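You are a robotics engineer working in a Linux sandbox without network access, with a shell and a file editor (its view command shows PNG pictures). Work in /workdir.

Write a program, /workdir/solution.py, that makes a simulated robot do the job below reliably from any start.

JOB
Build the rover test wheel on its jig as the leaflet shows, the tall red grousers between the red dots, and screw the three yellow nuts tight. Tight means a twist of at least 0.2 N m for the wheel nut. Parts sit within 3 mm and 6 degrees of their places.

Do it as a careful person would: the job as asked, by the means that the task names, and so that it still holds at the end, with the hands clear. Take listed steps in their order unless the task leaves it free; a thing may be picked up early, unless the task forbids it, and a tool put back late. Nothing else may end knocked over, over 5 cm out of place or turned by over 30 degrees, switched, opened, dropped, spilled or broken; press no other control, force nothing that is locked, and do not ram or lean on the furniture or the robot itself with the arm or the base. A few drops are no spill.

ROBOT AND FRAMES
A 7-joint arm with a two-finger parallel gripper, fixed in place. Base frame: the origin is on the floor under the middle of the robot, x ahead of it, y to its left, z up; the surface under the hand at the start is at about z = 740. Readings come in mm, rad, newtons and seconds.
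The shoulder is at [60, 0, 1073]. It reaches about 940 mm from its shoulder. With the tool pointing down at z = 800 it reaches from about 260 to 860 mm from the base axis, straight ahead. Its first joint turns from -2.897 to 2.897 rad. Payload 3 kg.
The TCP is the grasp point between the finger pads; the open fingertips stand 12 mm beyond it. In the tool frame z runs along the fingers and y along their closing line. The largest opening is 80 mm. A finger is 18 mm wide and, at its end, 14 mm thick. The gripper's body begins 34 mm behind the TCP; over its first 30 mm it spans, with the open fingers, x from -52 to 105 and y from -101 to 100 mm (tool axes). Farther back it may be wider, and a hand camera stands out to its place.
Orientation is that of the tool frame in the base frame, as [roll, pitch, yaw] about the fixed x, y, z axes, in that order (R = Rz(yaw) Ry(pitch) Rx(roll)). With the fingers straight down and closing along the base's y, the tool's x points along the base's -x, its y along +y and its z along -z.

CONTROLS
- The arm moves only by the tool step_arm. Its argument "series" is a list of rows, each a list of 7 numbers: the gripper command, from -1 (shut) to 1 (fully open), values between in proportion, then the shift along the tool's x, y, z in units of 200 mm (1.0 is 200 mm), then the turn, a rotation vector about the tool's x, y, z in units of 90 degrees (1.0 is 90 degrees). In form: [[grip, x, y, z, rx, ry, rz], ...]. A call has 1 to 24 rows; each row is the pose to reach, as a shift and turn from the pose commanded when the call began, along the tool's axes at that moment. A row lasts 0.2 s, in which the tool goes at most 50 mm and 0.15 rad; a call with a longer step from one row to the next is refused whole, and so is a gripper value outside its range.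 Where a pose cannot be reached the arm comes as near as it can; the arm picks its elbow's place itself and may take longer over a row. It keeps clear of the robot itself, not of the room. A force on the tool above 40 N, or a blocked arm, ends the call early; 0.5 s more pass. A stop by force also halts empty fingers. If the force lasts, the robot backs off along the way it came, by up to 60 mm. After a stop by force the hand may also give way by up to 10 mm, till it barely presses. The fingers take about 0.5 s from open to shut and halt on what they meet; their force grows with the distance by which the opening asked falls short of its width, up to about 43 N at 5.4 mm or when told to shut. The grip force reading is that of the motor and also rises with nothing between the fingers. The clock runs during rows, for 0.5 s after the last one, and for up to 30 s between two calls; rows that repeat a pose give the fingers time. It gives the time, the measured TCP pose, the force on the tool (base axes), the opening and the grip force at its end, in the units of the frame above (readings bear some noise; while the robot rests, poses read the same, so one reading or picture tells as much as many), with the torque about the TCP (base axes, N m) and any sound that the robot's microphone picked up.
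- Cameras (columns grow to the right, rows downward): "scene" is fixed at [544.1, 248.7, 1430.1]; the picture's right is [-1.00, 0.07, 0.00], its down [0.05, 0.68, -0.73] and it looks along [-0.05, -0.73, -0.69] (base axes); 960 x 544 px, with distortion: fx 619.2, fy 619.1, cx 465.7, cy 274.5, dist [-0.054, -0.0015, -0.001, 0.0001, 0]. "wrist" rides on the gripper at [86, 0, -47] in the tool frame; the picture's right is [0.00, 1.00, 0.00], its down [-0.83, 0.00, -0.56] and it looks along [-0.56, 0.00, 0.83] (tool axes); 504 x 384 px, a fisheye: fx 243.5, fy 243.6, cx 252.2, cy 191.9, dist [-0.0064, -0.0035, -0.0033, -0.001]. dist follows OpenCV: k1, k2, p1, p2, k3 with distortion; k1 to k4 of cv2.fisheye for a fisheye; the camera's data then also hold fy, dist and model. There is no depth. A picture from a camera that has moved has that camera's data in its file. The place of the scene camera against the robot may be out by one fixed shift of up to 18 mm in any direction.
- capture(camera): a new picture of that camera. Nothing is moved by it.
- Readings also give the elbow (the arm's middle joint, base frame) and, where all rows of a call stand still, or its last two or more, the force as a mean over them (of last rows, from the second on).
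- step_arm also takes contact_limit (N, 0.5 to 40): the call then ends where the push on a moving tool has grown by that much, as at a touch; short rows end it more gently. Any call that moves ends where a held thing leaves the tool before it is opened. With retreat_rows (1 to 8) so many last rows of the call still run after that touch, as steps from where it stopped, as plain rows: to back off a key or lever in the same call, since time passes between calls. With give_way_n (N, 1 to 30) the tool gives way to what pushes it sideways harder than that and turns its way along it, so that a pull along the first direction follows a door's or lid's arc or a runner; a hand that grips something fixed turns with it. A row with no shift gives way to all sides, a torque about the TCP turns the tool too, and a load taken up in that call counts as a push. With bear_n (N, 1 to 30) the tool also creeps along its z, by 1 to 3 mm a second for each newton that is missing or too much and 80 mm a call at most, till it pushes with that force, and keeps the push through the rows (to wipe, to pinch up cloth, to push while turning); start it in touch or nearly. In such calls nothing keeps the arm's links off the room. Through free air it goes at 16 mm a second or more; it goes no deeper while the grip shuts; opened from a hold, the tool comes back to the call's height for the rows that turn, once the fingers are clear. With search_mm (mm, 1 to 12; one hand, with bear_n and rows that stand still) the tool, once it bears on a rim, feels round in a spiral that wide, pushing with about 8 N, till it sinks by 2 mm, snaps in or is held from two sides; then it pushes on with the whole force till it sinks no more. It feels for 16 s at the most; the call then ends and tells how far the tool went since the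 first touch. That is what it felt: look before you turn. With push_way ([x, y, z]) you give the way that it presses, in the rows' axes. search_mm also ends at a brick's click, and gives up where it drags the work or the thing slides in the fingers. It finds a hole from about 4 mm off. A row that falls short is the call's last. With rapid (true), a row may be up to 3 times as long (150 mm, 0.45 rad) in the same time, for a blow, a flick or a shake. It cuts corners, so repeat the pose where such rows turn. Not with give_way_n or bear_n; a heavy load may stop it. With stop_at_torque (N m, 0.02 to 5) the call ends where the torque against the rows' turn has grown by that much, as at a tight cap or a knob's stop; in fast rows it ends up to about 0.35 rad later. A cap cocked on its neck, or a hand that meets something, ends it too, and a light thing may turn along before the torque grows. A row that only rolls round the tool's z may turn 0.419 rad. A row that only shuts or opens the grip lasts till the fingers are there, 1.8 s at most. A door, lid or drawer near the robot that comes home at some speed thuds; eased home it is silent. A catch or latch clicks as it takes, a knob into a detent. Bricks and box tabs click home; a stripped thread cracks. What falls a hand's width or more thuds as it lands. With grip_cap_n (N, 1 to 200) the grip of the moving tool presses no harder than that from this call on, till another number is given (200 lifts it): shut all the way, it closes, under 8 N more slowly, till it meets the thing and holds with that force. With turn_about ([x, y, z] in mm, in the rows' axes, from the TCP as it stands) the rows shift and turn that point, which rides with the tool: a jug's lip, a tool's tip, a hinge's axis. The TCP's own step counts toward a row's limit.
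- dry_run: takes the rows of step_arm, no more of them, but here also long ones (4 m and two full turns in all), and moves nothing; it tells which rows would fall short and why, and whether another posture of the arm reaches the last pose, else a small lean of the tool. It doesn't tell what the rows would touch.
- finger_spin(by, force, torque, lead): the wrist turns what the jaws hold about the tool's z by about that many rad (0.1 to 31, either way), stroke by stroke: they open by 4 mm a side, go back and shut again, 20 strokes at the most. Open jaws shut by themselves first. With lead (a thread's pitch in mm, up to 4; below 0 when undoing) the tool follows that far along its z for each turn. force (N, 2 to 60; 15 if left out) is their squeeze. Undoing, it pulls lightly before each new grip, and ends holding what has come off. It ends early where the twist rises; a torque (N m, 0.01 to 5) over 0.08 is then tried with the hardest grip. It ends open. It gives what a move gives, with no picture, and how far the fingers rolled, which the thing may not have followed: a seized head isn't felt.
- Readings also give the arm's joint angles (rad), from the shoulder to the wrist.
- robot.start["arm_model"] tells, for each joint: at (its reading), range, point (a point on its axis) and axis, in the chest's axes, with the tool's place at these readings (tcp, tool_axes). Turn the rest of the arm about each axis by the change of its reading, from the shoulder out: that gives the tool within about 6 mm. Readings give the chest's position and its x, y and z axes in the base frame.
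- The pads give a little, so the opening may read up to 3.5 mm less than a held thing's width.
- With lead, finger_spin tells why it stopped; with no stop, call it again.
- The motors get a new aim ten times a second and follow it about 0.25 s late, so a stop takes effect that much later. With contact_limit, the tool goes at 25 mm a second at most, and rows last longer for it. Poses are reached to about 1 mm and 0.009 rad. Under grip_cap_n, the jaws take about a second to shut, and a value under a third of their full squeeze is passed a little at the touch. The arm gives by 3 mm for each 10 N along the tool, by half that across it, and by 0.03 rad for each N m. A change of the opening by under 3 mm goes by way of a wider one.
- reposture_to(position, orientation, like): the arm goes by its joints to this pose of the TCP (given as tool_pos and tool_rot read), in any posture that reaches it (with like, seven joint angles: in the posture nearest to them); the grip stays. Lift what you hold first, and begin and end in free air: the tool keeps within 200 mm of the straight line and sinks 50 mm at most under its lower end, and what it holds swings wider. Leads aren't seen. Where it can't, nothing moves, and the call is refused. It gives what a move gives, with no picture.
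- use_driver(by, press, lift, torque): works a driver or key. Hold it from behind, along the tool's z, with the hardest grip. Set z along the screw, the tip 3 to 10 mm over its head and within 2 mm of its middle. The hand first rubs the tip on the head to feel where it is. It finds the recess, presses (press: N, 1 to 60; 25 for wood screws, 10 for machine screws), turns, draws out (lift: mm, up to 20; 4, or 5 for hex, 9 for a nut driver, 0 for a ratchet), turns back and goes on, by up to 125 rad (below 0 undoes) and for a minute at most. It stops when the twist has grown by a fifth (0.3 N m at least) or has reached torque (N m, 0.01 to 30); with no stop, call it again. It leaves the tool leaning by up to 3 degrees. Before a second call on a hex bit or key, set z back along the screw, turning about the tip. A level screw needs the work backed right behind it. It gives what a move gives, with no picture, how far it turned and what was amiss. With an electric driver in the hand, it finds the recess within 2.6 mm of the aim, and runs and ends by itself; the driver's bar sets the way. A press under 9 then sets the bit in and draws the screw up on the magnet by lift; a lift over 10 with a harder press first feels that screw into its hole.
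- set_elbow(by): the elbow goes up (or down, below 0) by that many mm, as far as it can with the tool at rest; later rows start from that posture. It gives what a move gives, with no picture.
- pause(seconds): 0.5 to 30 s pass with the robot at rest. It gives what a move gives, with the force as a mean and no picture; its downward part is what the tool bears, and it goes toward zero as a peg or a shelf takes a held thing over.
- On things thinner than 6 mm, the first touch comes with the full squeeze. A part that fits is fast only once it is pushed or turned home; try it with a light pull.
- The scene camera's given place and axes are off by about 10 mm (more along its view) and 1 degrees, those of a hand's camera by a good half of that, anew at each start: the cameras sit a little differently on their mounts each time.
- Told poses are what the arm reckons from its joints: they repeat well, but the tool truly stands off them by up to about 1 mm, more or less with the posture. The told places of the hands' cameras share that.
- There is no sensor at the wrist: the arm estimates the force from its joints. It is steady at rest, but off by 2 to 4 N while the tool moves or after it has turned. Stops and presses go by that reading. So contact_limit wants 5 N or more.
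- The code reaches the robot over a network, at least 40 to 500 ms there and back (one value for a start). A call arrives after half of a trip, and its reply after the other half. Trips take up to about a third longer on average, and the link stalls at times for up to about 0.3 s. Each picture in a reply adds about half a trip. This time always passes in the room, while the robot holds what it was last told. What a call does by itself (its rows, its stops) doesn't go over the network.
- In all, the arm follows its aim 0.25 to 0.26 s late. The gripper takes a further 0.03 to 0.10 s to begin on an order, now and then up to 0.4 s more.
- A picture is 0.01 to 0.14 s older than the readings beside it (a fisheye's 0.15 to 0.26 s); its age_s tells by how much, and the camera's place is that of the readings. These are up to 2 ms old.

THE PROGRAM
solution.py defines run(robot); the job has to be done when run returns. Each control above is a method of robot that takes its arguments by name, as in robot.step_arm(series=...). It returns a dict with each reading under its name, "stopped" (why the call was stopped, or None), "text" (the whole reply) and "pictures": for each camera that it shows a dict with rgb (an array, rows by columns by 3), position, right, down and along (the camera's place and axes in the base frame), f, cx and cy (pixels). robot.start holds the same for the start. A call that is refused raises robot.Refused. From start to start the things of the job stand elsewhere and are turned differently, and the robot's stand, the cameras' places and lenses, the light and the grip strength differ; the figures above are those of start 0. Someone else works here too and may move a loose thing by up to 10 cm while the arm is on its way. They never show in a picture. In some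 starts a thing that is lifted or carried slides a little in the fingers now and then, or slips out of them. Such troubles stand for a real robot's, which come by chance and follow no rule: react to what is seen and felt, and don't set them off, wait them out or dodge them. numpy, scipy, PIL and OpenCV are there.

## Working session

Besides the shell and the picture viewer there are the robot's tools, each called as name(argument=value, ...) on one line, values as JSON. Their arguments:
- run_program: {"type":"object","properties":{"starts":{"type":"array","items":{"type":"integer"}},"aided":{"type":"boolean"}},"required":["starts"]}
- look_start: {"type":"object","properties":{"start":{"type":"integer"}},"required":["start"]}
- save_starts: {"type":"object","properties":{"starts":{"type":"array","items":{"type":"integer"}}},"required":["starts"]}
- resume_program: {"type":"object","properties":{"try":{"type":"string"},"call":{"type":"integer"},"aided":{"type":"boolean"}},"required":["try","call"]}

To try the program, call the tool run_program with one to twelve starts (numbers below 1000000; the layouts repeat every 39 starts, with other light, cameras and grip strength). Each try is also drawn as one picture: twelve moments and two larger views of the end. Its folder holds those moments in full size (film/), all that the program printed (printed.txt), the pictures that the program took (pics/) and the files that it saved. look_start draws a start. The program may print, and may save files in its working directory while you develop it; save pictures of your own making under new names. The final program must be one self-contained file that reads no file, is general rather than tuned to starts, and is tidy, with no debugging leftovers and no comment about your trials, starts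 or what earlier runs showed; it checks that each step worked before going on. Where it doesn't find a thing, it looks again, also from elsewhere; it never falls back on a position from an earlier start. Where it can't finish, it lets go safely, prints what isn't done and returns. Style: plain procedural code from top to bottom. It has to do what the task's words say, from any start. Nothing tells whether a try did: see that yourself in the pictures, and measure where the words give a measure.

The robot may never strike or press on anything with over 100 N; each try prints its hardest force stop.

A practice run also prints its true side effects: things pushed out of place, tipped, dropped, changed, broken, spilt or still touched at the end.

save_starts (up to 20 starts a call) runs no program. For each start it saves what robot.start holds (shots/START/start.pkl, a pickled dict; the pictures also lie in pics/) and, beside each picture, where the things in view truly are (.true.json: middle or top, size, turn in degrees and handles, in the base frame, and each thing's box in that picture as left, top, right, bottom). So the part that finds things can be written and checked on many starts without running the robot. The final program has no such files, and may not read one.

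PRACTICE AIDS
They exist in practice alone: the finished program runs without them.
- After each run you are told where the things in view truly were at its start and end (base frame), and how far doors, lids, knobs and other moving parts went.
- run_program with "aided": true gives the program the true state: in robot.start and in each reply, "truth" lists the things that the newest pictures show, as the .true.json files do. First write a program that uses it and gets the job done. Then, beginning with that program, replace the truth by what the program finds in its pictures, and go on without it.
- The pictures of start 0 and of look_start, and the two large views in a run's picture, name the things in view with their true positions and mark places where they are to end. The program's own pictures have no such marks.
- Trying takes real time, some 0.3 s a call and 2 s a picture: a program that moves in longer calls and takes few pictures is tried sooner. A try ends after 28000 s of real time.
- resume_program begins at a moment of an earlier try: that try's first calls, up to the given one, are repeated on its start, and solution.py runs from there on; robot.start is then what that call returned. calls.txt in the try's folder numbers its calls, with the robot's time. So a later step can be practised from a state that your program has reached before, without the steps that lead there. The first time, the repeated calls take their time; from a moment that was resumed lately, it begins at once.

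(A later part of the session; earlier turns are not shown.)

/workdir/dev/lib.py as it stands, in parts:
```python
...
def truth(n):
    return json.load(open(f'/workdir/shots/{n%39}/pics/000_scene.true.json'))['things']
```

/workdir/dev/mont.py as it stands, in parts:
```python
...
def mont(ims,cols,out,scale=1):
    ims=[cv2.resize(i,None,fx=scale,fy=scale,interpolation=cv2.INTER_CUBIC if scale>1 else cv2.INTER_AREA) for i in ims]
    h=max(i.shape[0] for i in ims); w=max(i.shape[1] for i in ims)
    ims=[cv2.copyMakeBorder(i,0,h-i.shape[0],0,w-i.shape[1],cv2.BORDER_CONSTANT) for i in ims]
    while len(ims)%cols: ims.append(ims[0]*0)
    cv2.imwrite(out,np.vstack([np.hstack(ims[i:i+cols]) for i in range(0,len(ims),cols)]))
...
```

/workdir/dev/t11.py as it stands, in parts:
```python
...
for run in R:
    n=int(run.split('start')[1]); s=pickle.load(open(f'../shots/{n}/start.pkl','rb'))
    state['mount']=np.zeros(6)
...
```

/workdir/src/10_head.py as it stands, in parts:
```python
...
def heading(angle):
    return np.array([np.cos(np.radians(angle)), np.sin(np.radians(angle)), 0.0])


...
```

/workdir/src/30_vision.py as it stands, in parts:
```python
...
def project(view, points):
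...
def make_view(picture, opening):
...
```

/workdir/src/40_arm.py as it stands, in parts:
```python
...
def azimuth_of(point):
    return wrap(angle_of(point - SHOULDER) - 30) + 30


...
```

```bash
cd /workdir && cat src/30_vision.py src/35_calibration.py
```

```text
# ---------------------------------------------------------------- pictures

def project(view, points):
    local = (points - view["camera"][:3, 3]) @ view["camera"][:3, :3]
    radius = np.hypot(local[..., 0], local[..., 1]) + 1e-9
    k = view["dist"]
    if view["fisheye"]:
        a = np.minimum(np.arctan2(radius, local[..., 2]), 1.5)
        a2 = a * a
        reach = a * (1 + a2 * (k[0] + a2 * (k[1] + a2 * (k[2] + a2 * k[3]))))
    else:
        a = np.minimum(radius / np.maximum(local[..., 2], 1e-3), 1.5)
        reach = a * (1 + a * a * (k[0] + a * a * k[1]))
    return local[..., :2] * (reach / radius)[..., None] * view["f"] + view["c"]


def pixels_at(image, places):
    column = np.clip(places[..., 0] + 0.5, 0, image.shape[1] - 1).astype(int)
    row = np.clip(places[..., 1] + 0.5, 0, image.shape[0] - 1).astype(int)
    return image[row, column]


def edge_field(image, blur, floor):
    """Per pixel, the direction of the gradient as a doubled angle, of length near 1 on clear edges."""
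    smooth = cv2.GaussianBlur(image, (0, 0), blur)
    gx, gy = (cv2.Sobel(smooth, cv2.CV_32F, *order) / 8 for order in ((1, 0), (0, 1)))
    xx, yy, xy = (gx * gx).sum(2), (gy * gy).sum(2), (gx * gy).sum(2)
    floor = floor * (0.5 + smooth.mean(2) / 100)
    return np.dstack([xx - yy, 2 * xy]) / (xx + yy + floor ** 2)[..., None]


def colour_map(view, colour):
    """Per pixel, from 0 to 1, how well it has the colour."""
    if colour not in view:
        image = cv2.GaussianBlur(view["image"], (0, 0), 0.8) / view["white"]
        hue, saturation, value = cv2.split(cv2.cvtColor(image + 0.03, cv2.COLOR_RGB2HSV))
        if colour == "grey":
            fit = np.clip((0.8 - value) / 0.2, 0, 1)
        elif colour == "black":
            around = cv2.morphologyEx(value, cv2.MORPH_CLOSE, np.ones((91, 91), np.uint8))
            fit = np.clip((0.85 - value / around) / 0.35, 0, 1) * np.clip((0.5 - saturation) / 0.15, 0, 1)
        else:
            middle, width = {"red": (0, 20), "yellow": (47, 20), "green": (130, 40), "blue": (218, 35)}[colour]
            fit = np.clip((width - abs(wrap(hue - middle))) / 8, 0, 1) * np.clip((saturation - 0.2) / 0.15, 0, 1)
        view[colour] = fit.astype(np.float32)
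    return view[colour]


def told_camera(picture):
    pose = frame(*picture["position"])
    axes = np.column_stack([picture["right"], picture["down"], picture["along"]])
    pose[:3, :3] = Rotation.from_matrix(axes).as_matrix()
    return pose


def mount_view(view):
    """Places a view of the hand camera by the present calibration, and masks the hand in it."""
    view["tool"] = shifted(view["told"], *-state["camera_shift"]) @ inv(CAMERA)
    view["camera"] = view["tool"] @ CAMERA @ step_pose(state["mount"])
    rows, columns = np.indices(view["free"].shape)
    hand = (np.hypot(columns - view["c"][0], rows - view["c"][1]) > 1.01 * view["f"][0]).astype(np.uint8)
    for solid in hand_solids(view["opening"])[:7]:
        outline = apply(view["tool"], np.array(solid_edges(solid, 4))[:, :3])
        hull = cv2.convexHull(project(view, outline).astype(np.int32))
        if solid[4] - solid[3] < 100:
            cv2.fillConvexPoly(hand, hull, 1)
    front = project(view, apply(view["tool"], np.array([(22.0, y, -34) for y in range(-102, 103, 12)])))
    cv2.fillPoly(hand, [np.vstack([front, [front[-1, 0], 999], [front[0, 0], 999]]).astype(np.int32)], 1)
    margin = 7 if state["mount"].any() else 41
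    view["free"][3:-3, 3:-3] = 1 - cv2.dilate(hand, np.ones((margin, margin), np.uint8))[3:-3, 3:-3]


def make_view(picture, opening):
    image = picture["rgb"].astype(np.float32)
    pale = image[(image.min(2) > 0.72 * image.max(2)) & (image.max(2) > 60)]
    white = np.median(pale, axis=0) if len(pale) > 500 else np.full(3, 120.0)
    view = dict(image=image, white=white.astype(np.float32), field=edge_field(image, 1.0, 2.5),
                free=np.zeros(image.shape[:2], np.float32), told=told_camera(picture),
                camera=told_camera(picture), opening=opening, fisheye=picture["model"] == "fisheye",
                f=np.array([picture["f"], picture["fy"]]), c=np.array([picture["cx"], picture["cy"]]),
                dist=picture["dist"])
    view["free"][3:-3, 3:-3] = 1
    if view["fisheye"]:
        mount_view(view)
    return view


# ---------------------------------------------------------------- fitting models to pictures

def facing_edges(edges, eye):
    """Places of the edge samples for an eye (or eyes) in the model's frame, and which of them face it."""
    rays = eye[..., None, :] - edges[:, :3]
    facing = ((rays * edges[:, 6:9]).sum(-1) > 0) | ((rays * edges[:, 9:12]).sum(-1) > 0) | (edges[:, 12] != 0)
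    sideways = unit(rays[..., [1, 0, 2]] * [-1, 1, 0])
    return edges[:, :3] + edges[:, 12:] * sideways, facing


def visible_edges(kind, pose, eye, others=()):
    """Points and tangents, in the model's frame, of the edges that nothing hides from the eye."""
    model = MODELS[kind]
    eye = apply(inv(pose), eye)[0]
    points, facing = facing_edges(model["edges"], eye)
    points, tangents = points[facing], model["edges"][facing, 3:6]
    steps = np.r_[1.2:12:1.2, 12:100:2.5]
    rays = points[:, None] + unit(eye - points)[:, None] * steps[:, None]
    clear = distance_to(model["solids"], rays).min(1) > -0.25
    for other in others:
        shape = MODELS[other["kind"]]
        apart = norm(middle_of(other["kind"], other["pose"]) - middle_of(kind, pose))
        if apart < model["size"] + shape["size"] + 90:
            clear &= distance_to(shape["solids"], apply(inv(other["pose"]) @ pose, rays[:, 2:])).min(1) > -0.4
    return points[clear], tangents[clear]


def edge_normals(view, points, tangents):
    places = project(view, points)
    along = unit(project(view, points + 0.2 * tangents) - places)
    return places, along[..., ::-1] * [-1, 1]


def agreement(field, normals):
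    nx, ny = normals[..., 0], normals[..., 1]
    return field[..., 0] * (nx * nx - ny * ny) + field[..., 1] * 2 * nx * ny


def colour_share(kind, poses, view):
    model = MODELS[kind]
    places = project(view, apply(poses, model["body"]))
    free = pixels_at(view["free"], places)
    return (pixels_at(colour_map(view, model["colour"]), places) * free).sum(-1) / (free.sum(-1) + 1)


def quick_score(kind, poses, views):
    """How well each of many poses fits the views; hidden edges are only roughly left out."""
    edges = MODELS[kind]["edges"][:160]
    total = np.zeros(len(poses))
    for view in views:
        points, facing = facing_edges(edges, apply(inv(poses), view["camera"][None, :3, 3])[:, 0])
        places, normals = edge_normals(view, apply(poses, points), edges[:, 3:6] @ poses[:, :3, :3].swapaxes(1, 2))
        counted = facing * pixels_at(view["free"], places)
        total += (agreement(pixels_at(view["field"], places), normals) * counted).sum(1) / (counted.sum(1) + 15)
        if MODELS[kind]["colour"]:
            total += 0.5 * colour_share(kind, poses, view)
    return total / len(views)


def anneal(kind, pose, views, reach, pivot, count=300):
    """Random search about a pose, over steps of about reach in the pivot's frame."""
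    random = np.random.default_rng(1)
    best = np.zeros((1, 6))
    for scale, number, keep in ((1, 3 * count, 30), (0.4, count, 20), (0.2, count, 10), (0.1, count, 5), (0.05, count, 1)):
        steps = best[random.integers(len(best), size=number)] + random.uniform(-1, 1, (number, 6)) * reach * scale
        steps = np.vstack([best, steps])
        scores = quick_score(kind, pivot @ step_pose(steps) @ inv(pivot) @ pose, views)
        best = steps[np.argsort(-scores)[:keep]]
    return best[0]


def match_edges(view, pose, points, tangents, window):
    """Looks across each edge sample, window pixels either way, for the edge in the picture."""
    places, normals = edge_normals(view, apply(pose, points), tangents @ pose[:3, :3].T)
    inside = pixels_at(view["free"], places) > 0
    points, places, normals = points[inside], places[inside], normals[inside]
    if not len(points):
        return dict(view=view, points=points, places=places, normals=normals, weights=np.zeros(0))
    offsets = np.arange(-window - 1.5, window + 1.51, 0.25)
    line = (places[:, None] + offsets[:, None] * normals[:, None]).astype(np.float32)
    along = (normals[:, None, ::-1] * [-1, 1]).astype(np.float32)
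    profile = sum(cv2.remap(view["image"], line + k * along, None, cv2.INTER_CUBIC,
                            borderMode=cv2.BORDER_REPLICATE) for k in (-1, 0, 1)) / 3
    slope = norm(gaussian_filter1d(profile, 2.2, axis=1, order=1), axis=2)[:, 5:-5] * 4
    offsets = offsets[6:-6]
    before, here, after = slope[:, :-2], slope[:, 1:-1], slope[:, 2:]
    peaks = np.sqrt(here) * (here >= before) * (here > after) * np.exp(-(offsets / window) ** 2)
    at = np.arange(len(points)), peaks.argmax(1)
    fraction = (before[at] - after[at]) / (2 * (before[at] - 2 * here[at] + after[at]) - 1e-9)
    places = places + normals * (offsets[at[1]] + 0.25 * np.clip(fraction, -1, 1))[:, None]
    weights = np.clip(1.5 * agreement(pixels_at(view["field"], places), normals) - 0.3, 0, 1) * (peaks[at] > 0)
    return dict(view=view, points=points, places=places, normals=normals, weights=weights)


def edge_errors(match, poses):
    return ((project(match["view"], apply(poses, match["points"])) - match["places"]) * match["normals"]).sum(-1)


def fit(kind, pose, views, reach, others=(), pivot=None, search=True):
    """Best pose within about reach of the given one, and how well the pictures bear it out.

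    reach is in the axes of pivot, by default the base's axes at the thing's middle."""
    if pivot is None:
        pivot = frame(*middle_of(kind, pose))
    local = inv(pivot) @ pose
    step = anneal(kind, pose, views, reach, pivot) if search else np.zeros(6)
    probes = np.diag(spread(0.05, 0.05, 0.05, 0.05, 0.05, 0.05))
    prior = np.diag(1 / (reach + 1e-6) ** 2)
    pose = pivot @ step_pose(step) @ local
    edges = [visible_edges(kind, pose, view["camera"][:3, 3], others) for view in views]
    for window in (4, 3, 2, 1.5, 1.5):
        matches = [match_edges(view, pose, *seen, window) for view, seen in zip(views, edges)]
        weights = np.concatenate([match["weights"] for match in matches])
        for _ in range(3):
            poses = pivot @ step_pose(np.vstack([step, step + probes])) @ local
            errors = np.concatenate([edge_errors(match, poses) for match in matches], axis=1)
            slopes = (errors[1:] - errors[0]) / probes.diagonal()[:, None]
            trusted = slopes * weights / (1 + (errors[0] / (0.3 * window)) ** 2)
            step = step - np.linalg.solve(trusted @ slopes.T + prior, trusted @ errors[0] + prior @ step)
        pose = pivot @ step_pose(step) @ local
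    edge_share = (weights * np.exp(-(errors[0] / 1.0) ** 2)).sum() / (len(weights) + 10)
    colour = np.mean([colour_share(kind, pose, view) for view in views]) if MODELS[kind]["colour"] else 1.0
    return dict(kind=kind, pose=pose, quality=edge_share * min(1.0, colour / 0.6), step=step, matches=matches)


def sweep(kind, rest, view, centre, radius, count):
    """The count likeliest places of a thing that lies in the pose rest, within radius of centre."""
    model = MODELS[kind]
    cell = np.clip(model["size"] / 20, 1.5, 4)
    half, rim = int(radius / cell), int(model["size"] / cell) + 2
    ticks = np.arange(-half - rim, half + rim + 1) * cell
    ground = np.dstack([*np.meshgrid(ticks + centre[0], ticks + centre[1]), np.zeros((len(ticks),) * 2)])
    rest = shifted(rest, *-middle_of(kind, rest)[:2], TABLE)
    points, tangents = visible_edges(kind, rest, np.array([0, 0, TABLE + 1000.0]))
    points, tangents = apply(rest, points), tangents @ rest[:3, :3].T
    level = abs(tangents[:, 2]) < 0.5
    points, normals = points[level][:90], unit(tangents[level][:90, [1, 0, 2]] * [-1, 1, 0])
    body = apply(rest, model["body"][:25])
    heights = np.round(points[:, 2] / 4) * 4
    fields = {}
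    for height in set(heights):
        places = project(view, ground + [0, 0, points[heights == height, 2].mean()]).astype(np.float32)
        field = edge_field(cv2.remap(view["image"], places, None, cv2.INTER_LINEAR), 0.9, 4.0)
        fields[height] = cv2.split(field * cv2.remap(view["free"], places, None, cv2.INTER_NEAREST)[..., None])
    if model["colour"]:
        places = project(view, ground + [0, 0, body[:, 2].mean()]).astype(np.float32)
        tint = cv2.remap(colour_map(view, model["colour"]) * view["free"], places, None, cv2.INTER_LINEAR)

    def window(image, point):
        column, row = np.round(point[:2] / cell).astype(int) + rim
        return image[row:row + 2 * half + 1, column:column + 2 * half + 1]

    best = np.full((2 * half + 1,) * 2, -1, np.float32)
    best_yaw = np.zeros_like(best)
    turn = max(model["turn"], 1) if abs(rest[2, 2]) > 0.99 else 360
    for yaw in np.arange(0, turn, np.degrees(2 * cell / model["size"])):
        turned = frame(yaw=yaw)
        score = np.zeros_like(best)
        for point, (nx, ny, _), height in zip(apply(turned, points), apply(turned, normals), heights):
            for part, share in zip(fields[height], (nx * nx - ny * ny, 2 * nx * ny)):
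                cv2.scaleAdd(window(part, point), share / len(points), score, score)
        for point in apply(turned, body) if model["colour"] else ():
            cv2.scaleAdd(window(tint, point), 0.6 / len(body), score, score)
        best_yaw[score > best] = yaw
        best = np.maximum(best, score)
    poses = []
    for _ in range(count):
        row, column = np.unravel_index(best.argmax(), best.shape)
        poses.append(frame(*ground[row + rim, column + rim], yaw=best_yaw[row, column]) @ rest)
        cv2.circle(best, (int(column), int(row)), int(min(20, 0.7 * model["size"]) / cell), -1, -1)
    return poses


def best_of(fits):
    return max(fits, key=lambda found: found["quality"])


def aim_point(view):
    """Where the camera's axis meets the table."""
    camera = view["camera"]
    return camera[:3, 3] + camera[:3, 2] * (TABLE - camera[2, 3]) / camera[2, 2]


def spot_jig(view, centre, radius):
    """The jig in a view whose camera is only roughly placed."""
    reach = spread(6, 6, 10, 1, 1, 4)
    plate = best_of(fit("jig", pose, [view], reach) for pose in sweep("jig", np.eye(4), view, centre, radius, 3))
    return best_of(fit("jig", plate["pose"] @ frame(yaw=yaw), [view], reach / 2) for yaw in (0, 90, 180, 270))


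def solve_mount(pose, matches):
    """Sets the hand camera's mount so that one level pose of the jig agrees with all views; returns that pose."""
    pose = frame(*pose[:2, 3], TABLE, angle_of(pose[:, 0]))
    prior = np.r_[spread(10, 10, 10, 1, 1, 1), spread(50, 50, 0.1, 0.01, 0.01, 20)]

    def errors(numbers):
        rows = [0.3 * numbers / prior]
        for match in matches:
            match["view"]["camera"] = match["view"]["tool"] @ CAMERA @ step_pose(numbers[:6])
            rows.append(edge_errors(match, pose @ step_pose(numbers[6:])) * np.sqrt(match["weights"]))
        return np.concatenate(rows)

    numbers = least_squares(errors, np.r_[state["mount"], np.zeros(6)], x_scale=prior).x
    numbers = least_squares(errors, numbers, x_scale=prior, loss="soft_l1", f_scale=0.4).x
    state["mount"] = numbers[:6]
    return pose @ step_pose(numbers[6:])


def calibrate(views, centre):
    """Finds how the hand camera sits on its mount from views of the jig; returns the jig."""
    sights = [spot_jig(view, centre, 60) for view in views]
    jig = best_of(sights)
    sights = [s for s in sights if s["quality"] > 0.6 * jig["quality"] and misfit("jig", s["pose"], jig["pose"])[1] < 10]
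    for reach in (spread(4, 4, 4, 1, 1, 2), spread(1, 1, 1, 0.2, 0.2, 0.5), spread(1, 1, 1, 0.2, 0.2, 0.5)):
        pose = solve_mount(jig["pose"], [sight["matches"][0] for sight in sights if sight["quality"] > 0.3])
        for view in views:
            mount_view(view)
        sights = [fit("jig", pose, [view], reach, search=reach[0] > 2) for view in views]
    note("mount", deg(state["mount"]), [(round(float(s["quality"]), 2), deg(s["step"])[:3].tolist()) for s in sights])  #D
    return fit("jig", pose, views, spread(1, 1, 0, 0, 0, 1), search=False)
```

```bash
cd /workdir && cat src/40_arm.py dev/debug.py dev/lib.py dev/build.py dev/x_survey.py dev/t12.py dev/mont.py; ls dev runs
```

```text
# ---------------------------------------------------------------- the arm

DOWN = frame(pitch=180)
ROUND_THE_MAST = [(140, 540, 1100, 30), (185, 500, 1150, 90), (185, 130, 1330, 90), (60, 130, 1330, 60)]


def azimuth_of(point):
    return wrap(angle_of(point - SHOULDER) - 30) + 30


def stretch_of(tool):
    """Distance from the shoulder to the wrist; the straight arm spans 719 mm."""
    flange = tool[:3, 3] - 207 * tool[:3, 2] - SHOULDER
    along = flange @ tool[:3, 2]
    return np.hypot(norm(flange - along * tool[:3, 2]) - 88, along)


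def tool_numbers(tool):
    """Position, lean from straight down as a rotation vector, the yaw at which the
    wrist is in the middle of its range, and the twist from there."""
    lean = unit(np.cross([0, 0, -1], tool[:3, 2])) * np.arccos(np.clip(-tool[2, 2], -1, 1))
    yaw = angle_of(Rotation.from_rotvec(-lean).apply(-tool[:3, 0]))
    middle = azimuth_of(tool[:3, 3] - 207 * tool[:3, 2]) + 48
    return np.r_[tool[:3, 3], lean, middle, wrap(yaw - middle)]


def tool_from(numbers):
    return step_pose(numbers[:6]) @ frame(yaw=numbers[6] + numbers[7]) @ DOWN


def path_through(waypoints, stride=45.0, turn=0.14):
    """Poses at most stride mm and turn rad apart that turn the wrist the way it can go."""
    poses = []
    for start, end in zip(waypoints, waypoints[1:]):
        a, b = tool_numbers(start), tool_numbers(end)
        angle = norm(b[3:6] - a[3:6]) + np.radians(abs((b - a)[6:].sum()))
        count = int(max(norm(b[:3] - a[:3]) / stride, angle / turn)) + 1
        poses += [tool_from(a + (b - a) * (k + 1) / count) for k in range(count)]
    return poses


def record(reply):
    roll, pitch, yaw = np.degrees(reply["tool_rot"])
    state["tool"] = frame(*reply["tool_pos"], yaw, pitch, roll)
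    state["opening"] = reply["opening"]
    note_reply(reply)  #D
    return reply


def send(steps, **options):
    """One row for each step (a shift and a rotation vector from the present pose)."""
    rows = [[float(v) for v in (state["grip"] / 40 - 1, *step[:3] / 200, *step[3:] / (np.pi / 2))] for step in steps]
    return record(state["robot"].step_arm(series=rows, **options))


def move(*waypoints, stride=45.0, turn=0.14, rest=0, **options):
    """Goes through the waypoints and stays for rest rows. Tells whether nothing stopped it."""
    poses = path_through([state["tool"], *waypoints], stride, turn)
    poses += poses[-1:] * rest
    start = state["tool"]
    for first in range(0, len(poses), 24):
        batch = poses[first:first + 24]
        reply = send([step_between(start, pose) for pose in batch], **options)
        start = batch[-1]
        left = step_between(state["tool"], start)
        if reply["stopped"] or norm(left[:3]) > 8 or norm(left[3:]) > 0.06:
            return False
    return True


def reposture(tool):
    """Goes to the pose by the joints, with the elbow in the arm's upright plane."""
    like = [np.radians(azimuth_of(tool[:3, 3])), 0.4, 0, 1.8, 0, 1, -np.radians(tool_numbers(tool)[7] + 48)]
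    try:
        record(state["robot"].reposture_to(position=tool[:3, 3].tolist(), like=[float(v) for v in like],
                                           orientation=Rotation.from_matrix(tool[:3, :3]).as_euler("xyz").tolist()))
    except state["robot"].Refused:
        note("reposture refused")  #D
        return False
    return True


def unfold(tool):
    """First move of the arm. If the forearm is hooked behind the mast on the robot's own stand,
    the hand is led back round the mast and over the shoulder."""
    if not reposture(tool) and azimuth_of(state["tool"][:3, 3]) > 100:
        move(*[frame(*(SHOULDER + radius * heading(azimuth))[:2], height, yaw) @ DOWN
               for azimuth, radius, height, yaw in ROUND_THE_MAST])
        reposture(tool)
    move(tool, rest=1)


def set_grip(opening):
    state["grip"] = min(opening, 80.0)
    send(np.zeros((1, 6)))


def look(camera="wrist"):
    view = make_view(state["robot"].capture(camera=camera)["pictures"][camera], state["opening"])
    note_view(view)  #D
    return view


def view_pose(point, turn, distance, lean=0.0):
    """Tool pose from which the hand camera has the point well in view; at turn 0 it looks away from the robot."""
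    slant = np.radians(22)
    spot = CAMERA[:3, 3] + distance * np.array([-np.sin(slant), 0, np.cos(slant)])
    tool = frame(*point, yaw=azimuth_of(point) + turn, pitch=lean) @ DOWN @ frame(*-spot)
    while stretch_of(tool) > 700:
        tool = shifted(tool, *-5 * heading(azimuth_of(tool[:3, 3])))
    return tool




import time as _time
np.set_printoptions(precision=2, suppress=True, linewidth=250)
_DBG = dict(t=0.0, n=0, t0=_time.time())
_SKIP = ('t', 'tool_pos', 'tool_rot', 'contact_force', 'torque', 'opening', 'grasp_force', 'stopped', 'text', 'pictures',
         'truth', 'joint angles', 'elbow', 'chest position', 'chest axes', 'mean force', 'arm_model',
         "joints allow a turn about the tool's z of")


def note(*a):
    with open('log.txt', 'a') as f:
        print('[%d %.1f %.0f]' % (_DBG['n'], _DBG['t'], _time.time() - _DBG['t0']), *a, file=f)


def desc(t):
    if t is None:
        return 'None'
    p = t['pose']
    return '%s %s yaw %.1f tilt %.1f q %.2f' % (t['kind'], middle_of(t['kind'], p).round(2), angle_of(p[:, 0]), tilt_of(p), t.get('quality', 0))


def deg(step):
    return np.r_[step[:3], np.degrees(step[3:])].round(2)


def note_reply(r):
    if 'arm_model' not in r:
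        _DBG['n'] += 1
    _DBG['t'] = r['t']
    note('    .', r['tool_pos'], 'F', r['contact_force'], 'op', r['opening'], r['grasp_force'], 'q', np.round(r['joint angles'], 1), (r['stopped'] or '')[:160],
         {k: v for k, v in r.items() if k not in _SKIP and not k.startswith('stopped')} or '')


def note_view(v):
    import pickle
    _DBG['n'] += 1
    with open('views.pkl', 'ab') as f:
        pickle.dump(dict(n=_DBG['n'], **{k: ([{a: b for a, b in t.items() if a != 'matches'} for t in x] if k == 'things' else x)
                                        for k, x in state.items() if k in ('things', 'mount', 'camera_shift', 'opening', 'grip', 'tool', 'surface', 'held')}), f)
import glob,pickle,json,time,sys
for _f in sorted(glob.glob('/workdir/src/*.py')): exec(compile(open(_f).read(),_f,'exec'))
from mont import mont
np.set_printoptions(precision=2,suppress=True,linewidth=200)
state.update(camera_shift=np.zeros(3),mount=np.zeros(6))
def draw(view,things,scale=2,crop=None,gamma=0.7):
    im=(255*(view['image'][...,::-1]/255)**gamma).astype(np.uint8)
    im=cv2.resize(im,None,fx=scale,fy=scale,interpolation=cv2.INTER_CUBIC)
    for t in things:
        P,_=visible_edges(t['kind'],t['pose'],view['camera'][:3,3],[o for o in things if o is not t])
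        for u in project(view,apply(t['pose'],P)):
            cv2.circle(im,tuple(((u+.5)*scale-.5).round().astype(int).tolist()),1 if scale>=2 else 0,(0,255,0) if pixels_at(view['free'],u) else (255,0,255),-1)
    if crop:
        c=project(view,middle_of(things[0]['kind'],things[0]['pose']))*scale
        im=cv2.getRectSubPix(im,(crop,crop),(float(c[0]),float(c[1])))
    return im
def desc(t):
    p=t['pose']; return '%s %s yaw %.1f tilt %.1f q %.2f'%(t['kind'],middle_of(t['kind'],p).round(2),angle_of(p[:,0]),tilt_of(p),t.get('quality',0))
def load_pic(path):
    p=json.load(open(path[:-4]+'.json')); p={k:(np.array(v) if isinstance(v,list) else v) for k,v in p.items()}
    p['rgb']=cv2.imread(path)[...,::-1].copy(); return p
def pics(run,cam='wrist'): return [load_pic(f) for f in sorted(glob.glob(f'/workdir/runs/{run}/pics/*_{cam}.png'))]
def note(*a): print(*a)
def deg(step): return np.r_[step[:3], np.degrees(step[3:])].round(2)
def truth(n):
    return json.load(open(f'/workdir/shots/{n%39}/pics/000_scene.true.json'))['things']
import glob,sys,re
final='final' in sys.argv
extra=[a for a in sys.argv[1:] if a.endswith('.py')]
text=''.join(open(f).read().rstrip('\n')+'\n\n\n' for f in sorted(glob.glob('/workdir/src/*.py')))
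if final:
    text=''.join(l for l in text.splitlines(True) if not l.rstrip().endswith('#D')).rstrip('\n')+'\n'
else:
    text+=open('/workdir/dev/debug.py').read()
    for e in extra: text+='\n\n'+open(e).read()
compile(text,'s','exec')
open('/workdir/solution.py','w').write(text)
print(len(text.splitlines()),'lines')
def run(robot):
    state.update(robot=robot,grip=80.0,mount=np.zeros(6),camera_shift=np.zeros(3))
    record(robot.start)
    v=make_view(robot.start['pictures']['scene'],80)
    c=v['camera']; ctr=c[:3,3]+c[:3,2]*(TABLE-c[2,3])/c[2,2]
    J=max([fit('jig',p,[v],spread(6,6,10,1,1,4)) for p in sweep('jig',np.eye(4),v,ctr,500,3)],key=lambda f:f['quality'])
    B=max([fit('board',p,[v],spread(6,6,10,1,1,4)) for p in sweep('board',np.eye(4),v,J['pose'][:3,3],300,2)],key=lambda f:f['quality'])
    note(desc(J),desc(B))
    p=np.r_[J['pose'][:2,3],TABLE]; b=np.r_[B['pose'][:2,3],TABLE]
    T=view_pose(p,0,340)
    unfold(T)
    move(T,rest=1); v=look()
    J=max([fit('jig',q,[v],spread(6,6,10,1,1,4)) for q in sweep('jig',np.eye(4),v,p,120,2)],key=lambda f:f['quality'])
    note(desc(J))
    b+=np.r_[J['pose'][:2,3],TABLE]-p
    p=np.r_[J['pose'][:2,3],TABLE+30]
    for turn,d,lean in ((-85,220,0),(0,200,20),(90,220,0),(175,250,0)):
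        move(view_pose(p,turn,d,lean),rest=2); look()
    for turn,d,lean in ((90,240,0),(20,260,0)):
        move(view_pose(b,turn,d,lean),rest=2); look()
from lib import *
C=pickle.load(open('cal.pkl','rb'))
def views_of(kind,pose,views,count=3):
    body=apply(pose,MODELS[kind]['body'])
    seeing=[v for v in views if pixels_at(v['free'],project(v,body)).mean()>0.6]
    return sorted(seeing,key=lambda v:norm(v['camera'][:3,3]-body.mean(0)))[:count]
N={v:k for k,v in NAMES.items()}; N['parts board']='board'
for run,(sh,m,J) in list(C.items())[int(sys.argv[1])::2]:
    n=int(run.split('start')[1]); state.update(camera_shift=sh,mount=m)
    V=[make_view(p,80) for p in pics(run)[1:8]]
    things=[dict(kind='jig',pose=J)]
    T=truth(n); print(run)
    for kind,cnt,z,vi in (('leaflet',1,0,0),('board',1,0,0),('rim',1,0,0),('keeper',1,0,0),('flange',1,0,0),('nut',3,6,5),('tall',3,6,5),('low',6,6,5)):
        t0=time.time()
        ctr,rad=(J[:3,3],380) if z==0 else (things[2]['pose'][:3,3],200)
        seeds=sweep(kind,shifted(MODELS[kind]['rests'][0],z=z),V[vi],ctr,rad,cnt+3)
        if kind in('rim','keeper','flange'): seeds+=sweep(kind,np.eye(4),V[4],ctr,rad,1)+sweep(kind,np.eye(4),V[3],ctr,rad,1)
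        t1=time.time()
        F=[fit(kind,p,views_of(kind,p,V),spread(4,4,.3,.1,.1,10 if z else 4),things) for p in seeds if views_of(kind,p,V)]
        F.sort(key=lambda f:-f['quality'])
        things+=F[:cnt]
        e=[min([norm(middle_of(kind,f['pose'])[:2]-t['centre'][:2]) for t in T if N.get(t['name'])==kind] or [-1]) for f in F]
        print('  ',kind,' '.join('%.2f/%.0f'%(f['quality'],x) for f,x in zip(F,e)),'%.1f %.1fs'%(t1-t0,time.time()-t1), deg(step_between(J,F[0]['pose']@inv(MODELS[kind]['rests'][0])))[[0,1,5]] if kind in('leaflet','board') else '')
import cv2,numpy as np,sys,glob
def mont(ims,cols,out,scale=1):
    ims=[cv2.resize(i,None,fx=scale,fy=scale,interpolation=cv2.INTER_CUBIC if scale>1 else cv2.INTER_AREA) for i in ims]
    h=max(i.shape[0] for i in ims); w=max(i.shape[1] for i in ims)
    ims=[cv2.copyMakeBorder(i,0,h-i.shape[0],0,w-i.shape[1],cv2.BORDER_CONSTANT) for i in ims]
    while len(ims)%cols: ims.append(ims[0]*0)
    cv2.imwrite(out,np.vstack([np.hstack(ims[i:i+cols]) for i in range(0,len(ims),cols)]))
if __name__=='__main__':
    d=sys.argv[1]; fs=sorted(glob.glob(d+'/pics/*.png')); idx=eval(sys.argv[2])
    ims=[]
    for i in idx:
        im=cv2.imread(fs[i]); cv2.putText(im,str(i),(3,15),0,0.5,(0,255,255)); ims.append(im)
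    mont(ims,int(sys.argv[3]),'/workdir/v/a.png',float(sys.argv[4]) if len(sys.argv)>4 else 1)
dev:
base0.py
base1.py
build.py
cal.pkl
cam0.py
debug.py
lib.py
mont.py
t1.py
t10.py
t11.py
t12.py
t2.py
t3.py
t4.py
t5.py
t6.py
t7.py
t8.py
t9.py
x_pole.py
x_survey.py

runs:
003_start10
004_start10
005_start10
006_start10
007_start10
008_start10
009_start10
010_start0
010_start1
010_start12
010_start14
010_start15
010_start2
010_start20
010_start26
010_start3
010_start32
010_start5
010_start8
011_start14
011_start32
012_start14
013_start14
013_start20
013_start32
013_start33
014_start14
014_start32
015_start14
015_start32
016_start14
016_start32
017_start14
017_start32
```

View /workdir/start0/pics/000_scene.png

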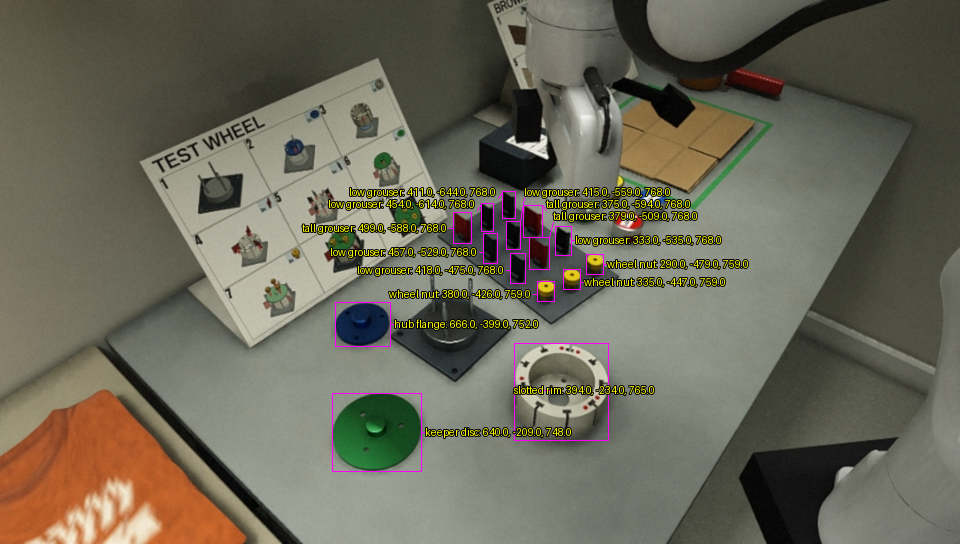

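```bash
cd /workdir && python3 dev/mont.py runs/010_start0 "range(2,9)" 3 1 && python3 -c "
import json
T=json.load(open('shots/0/pics/000_scene.true.json'))
for t in T['things']: print(t)
print([k for k in T])
"; ls runs/010_start0 runs/010_start0/pics; cat runs/010_start0/log.txt | cut -c1-200
```

```text
{'name': 'hub flange', 'centre': [666.0, -399.0, 752.0], 'size': [81.0, 82.0, 24.0], 'yaw': -133.0, 'tilt': 0, 'foot_top_z': [740.0, 764.0], 'box': [335, 302, 390, 346]}
{'name': 'slotted rim', 'centre': [394.0, -234.0, 765.0], 'size': [120.0, 120.0, 50.0], 'yaw': 157.0, 'tilt': 0, 'foot_top_z': [740.0, 790.0], 'box': [514, 343, 608, 440]}
{'name': 'tall grouser', 'centre': [379.0, -509.0, 768.0], 'size': [38.0, 10.0, 45.0], 'yaw': -55.0, 'tilt': 0, 'foot_top_z': [746.0, 791.0], 'box': [529, 237, 549, 269]}
{'name': 'low grouser', 'centre': [418.0, -475.0, 768.0], 'size': [26.0, 10.0, 45.0], 'yaw': -55.0, 'tilt': 0, 'foot_top_z': [746.0, 791.0], 'box': [510, 253, 525, 283]}
{'name': 'low grouser', 'centre': [333.0, -535.0, 768.0], 'size': [26.0, 10.0, 45.0], 'yaw': -55.0, 'tilt': 0, 'foot_top_z': [746.0, 791.0], 'box': [555, 226, 571, 255]}
{'name': 'tall grouser', 'centre': [375.0, -594.0, 768.0], 'size': [38.0, 10.0, 45.0], 'yaw': -55.0, 'tilt': 0, 'foot_top_z': [746.0, 791.0], 'box': [523, 205, 542, 237]}
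{'name': 'low grouser', 'centre': [457.0, -529.0, 768.0], 'size': [26.0, 10.0, 45.0], 'yaw': -55.0, 'tilt': 0, 'foot_top_z': [746.0, 791.0], 'box': [483, 233, 497, 263]}
{'name': 'low grouser', 'centre': [415.0, -559.0, 768.0], 'size': [26.0, 10.0, 45.0], 'yaw': -55.0, 'tilt': 0, 'foot_top_z': [746.0, 791.0], 'box': [506, 221, 520, 249]}
{'name': 'tall grouser', 'centre': [499.0, -588.0, 768.0], 'size': [38.0, 10.0, 45.0], 'yaw': -55.0, 'tilt': 0, 'foot_top_z': [746.0, 791.0], 'box': [453, 212, 471, 243]}
{'name': 'low grouser', 'centre': [454.0, -614.0, 768.0], 'size': [26.0, 10.0, 45.0], 'yaw': -55.0, 'tilt': 0, 'foot_top_z': [746.0, 791.0], 'box': [481, 203, 493, 231]}
{'name': 'low grouser', 'centre': [411.0, -644.0, 768.0], 'size': [26.0, 10.0, 45.0], 'yaw': -55.0, 'tilt': 0, 'foot_top_z': [746.0, 791.0], 'box': [502, 191, 515, 218]}
{'name': 'keeper disc', 'centre': [640.0, -209.0, 748.0], 'size': [114.0, 116.0, 17.0], 'yaw': -23.0, 'tilt': 0, 'foot_top_z': [740.0, 757.0], 'box': [332, 393, 421, 471]}
{'name': 'wheel nut', 'centre': [380.0, -426.0, 759.0], 'size': [26.0, 26.0, 26.0], 'yaw': 55.0, 'tilt': 0, 'foot_top_z': [746.0, 772.0], 'box': [537, 281, 554, 301]}
{'name': 'wheel nut', 'centre': [335.0, -447.0, 759.0], 'size': [26.0, 26.0, 26.0], 'yaw': 35.0, 'tilt': 0, 'foot_top_z': [746.0, 772.0], 'box': [563, 269, 580, 289]}
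{'name': 'wheel nut', 'centre': [290.0, -479.0, 759.0], 'size': [26.0, 26.0, 26.0], 'yaw': 35.0, 'tilt': 0, 'foot_top_z': [746.0, 772.0], 'box': [586, 254, 603, 274]}
['time_s', 'things']
runs/010_start0:
calls.txt
film
film.png
log.txt
pics
printed.txt
solution.py
views.pkl

runs/010_start0/pics:
000_scene.json
000_scene.png
000_wrist.json
000_wrist.png
002_wrist.json
002_wrist.png
005_wrist.json
005_wrist.png
007_wrist.json
007_wrist.png
010_wrist.json
010_wrist.png
012_wrist.json
012_wrist.png
015_wrist.json
015_wrist.png
017_wrist.json
017_wrist.png
[0 0.0 0]     . [417.2, -240.3, 1105.1] F [0.0, 0.0, 0.0] op 80.1 0.1 q [-0.1 -0.4 -0.4  2.4 -0.2  1.2 -0.4]  
[0 0.0 2] jig [ 520.24 -363.64  784.84] yaw -134.1 tilt 0.9 q 0.47 board [ 389.66 -519.03  740.53] yaw 125.6 tilt 1.4 q 0.46
[1 3.3 4]     . [488.1, -337.3, 1008.7] F [-1.3, 0.0, -1.2] op 80.1 0.0 q [-0.2  0.1 -0.5  2.2  0.   0.9 -0. ]  
[2 3.3 6] jig [ 523.99 -368.87  802.  ] yaw 134.6 tilt 0.2 q 0.50
[3 7.2 8]     . [522.1, -371.7, 927.1] F [-2.2, 1.4, -1.7] op 80.1 0.1 q [-0.1  0.4 -0.6  2.   0.3  0.8  1.3]  
[5 11.5 13]     . [569.4, -404.3, 897.0] F [-2.2, -0.3, -0.3] op 80.1 0.1 q [-0.5  0.7 -0.3  1.4  0.2  1.4 -0.1]  
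[7 15.7 17]     . [526.5, -366.4, 927.0] F [-1.7, -0.1, -0.4] op 80.1 0.0 q [-0.6  0.3 -0.   2.   0.   0.8 -1.6]  
[9 19.3 21]     . [529.4, -374.6, 955.6] F [0.5, -1.2, 1.9] op 80.1 0.1 q [-0.8  0.3  0.2  2.  -0.1  0.9 -3. ]  
[11 23.5 24]     . [390.5, -527.0, 914.9] F [-0.8, -0.9, -0.7] op 80.1 0.1 q [-0.8  0.4 -0.2  1.9  0.1  0.8 -1.7]  
[13 26.7 28]     . [383.3, -517.5, 934.6] F [-1.9, -0.1, -0.7] op 80.1 0.0 q [-0.6  0.4 -0.4  2.   0.2  0.8 -0.5]  
```

View /workdir/v/a.png

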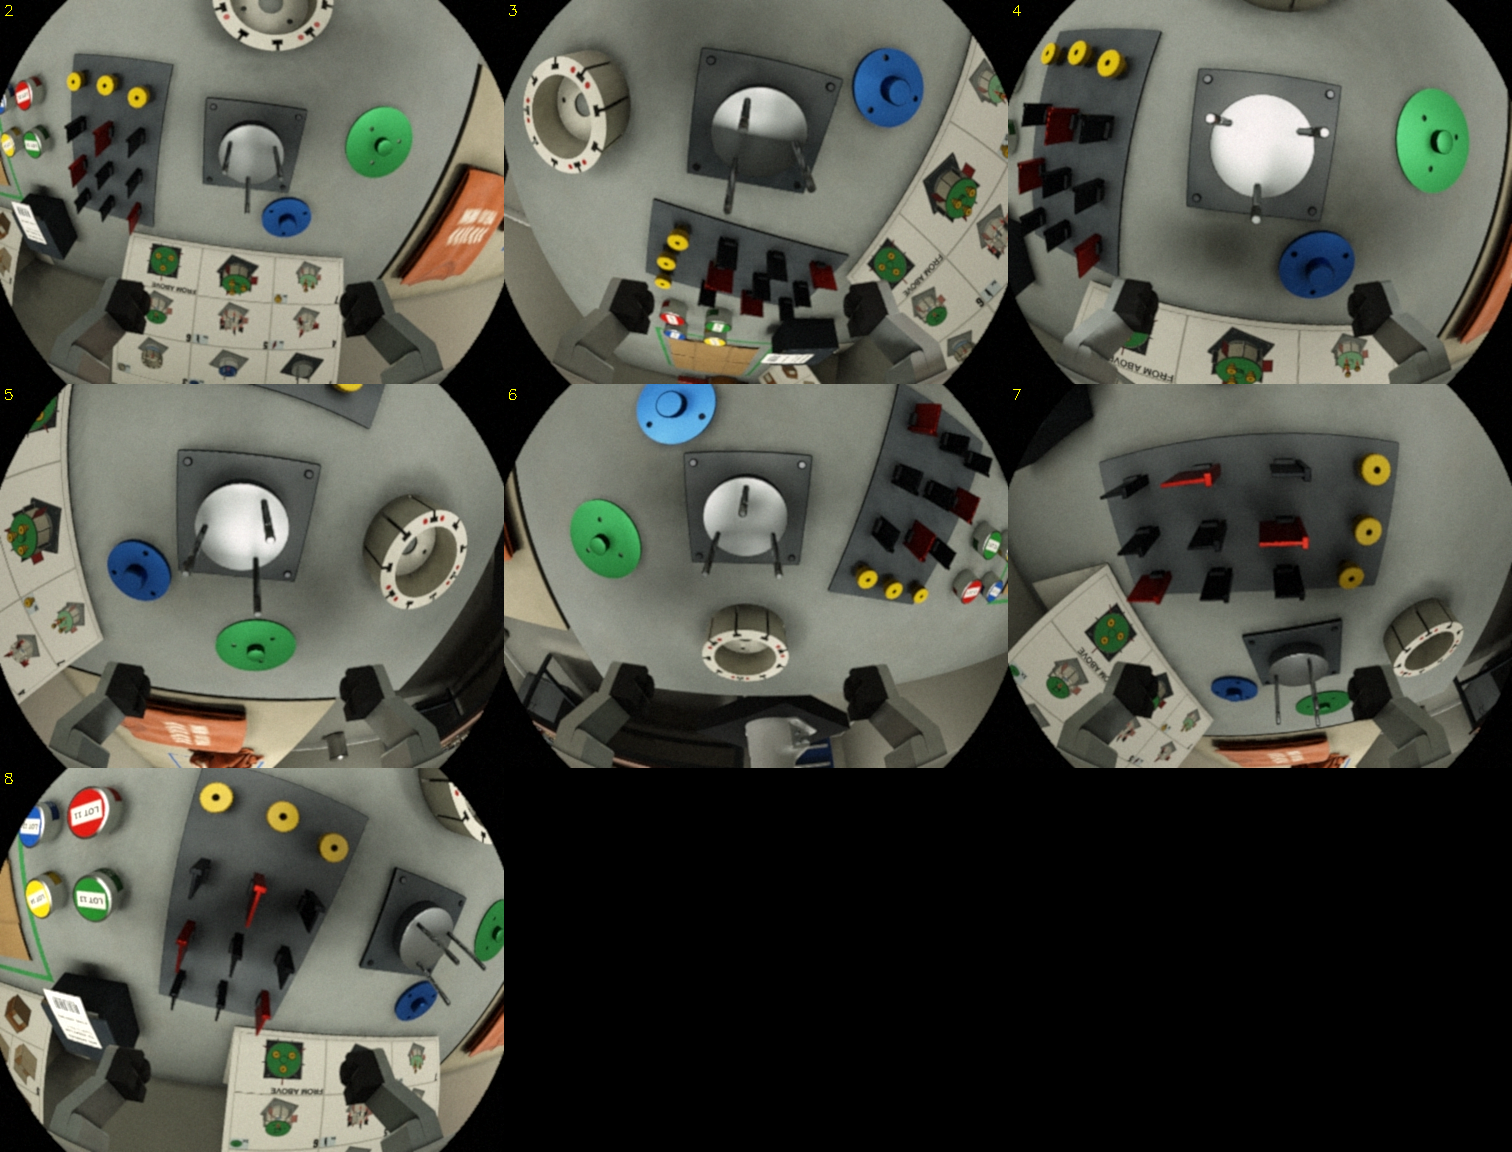

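```bash
cd /workdir/dev && cat > t13.py <<'E'
from lib import *
ims=[]
for n in range(39):
    S=pickle.load(open(f'../shots/{n}/start.pkl','rb')); v=make_view(S['pictures']['scene'],80)
    T=truth(n); g=[t for t in T if 'grouser' in t['name']]
    c=np.mean([t['centre'] for t in g],0); a=azimuth_of(c)
    ticks=np.arange(-330,330,3.)
    X,Y=np.meshgrid(ticks,ticks)
    G=c*[1,1,0]+[0,0,760]-Y[...,None]*heading(a)-X[...,None]*heading(a+90)
    im=cv2.remap(v['image'],project(v,G).astype(np.float32),None,cv2.INTER_LINEAR)
    im=(255*(im[...,::-1]/255)**.6).astype(np.uint8).copy(); cv2.putText(im,str(n),(3,15),0,.5,(0,255,255)); ims.append(im)
mont(ims,8,'/workdir/v/a.png')
E
python3 t13.py
```

```text
(no output)
```

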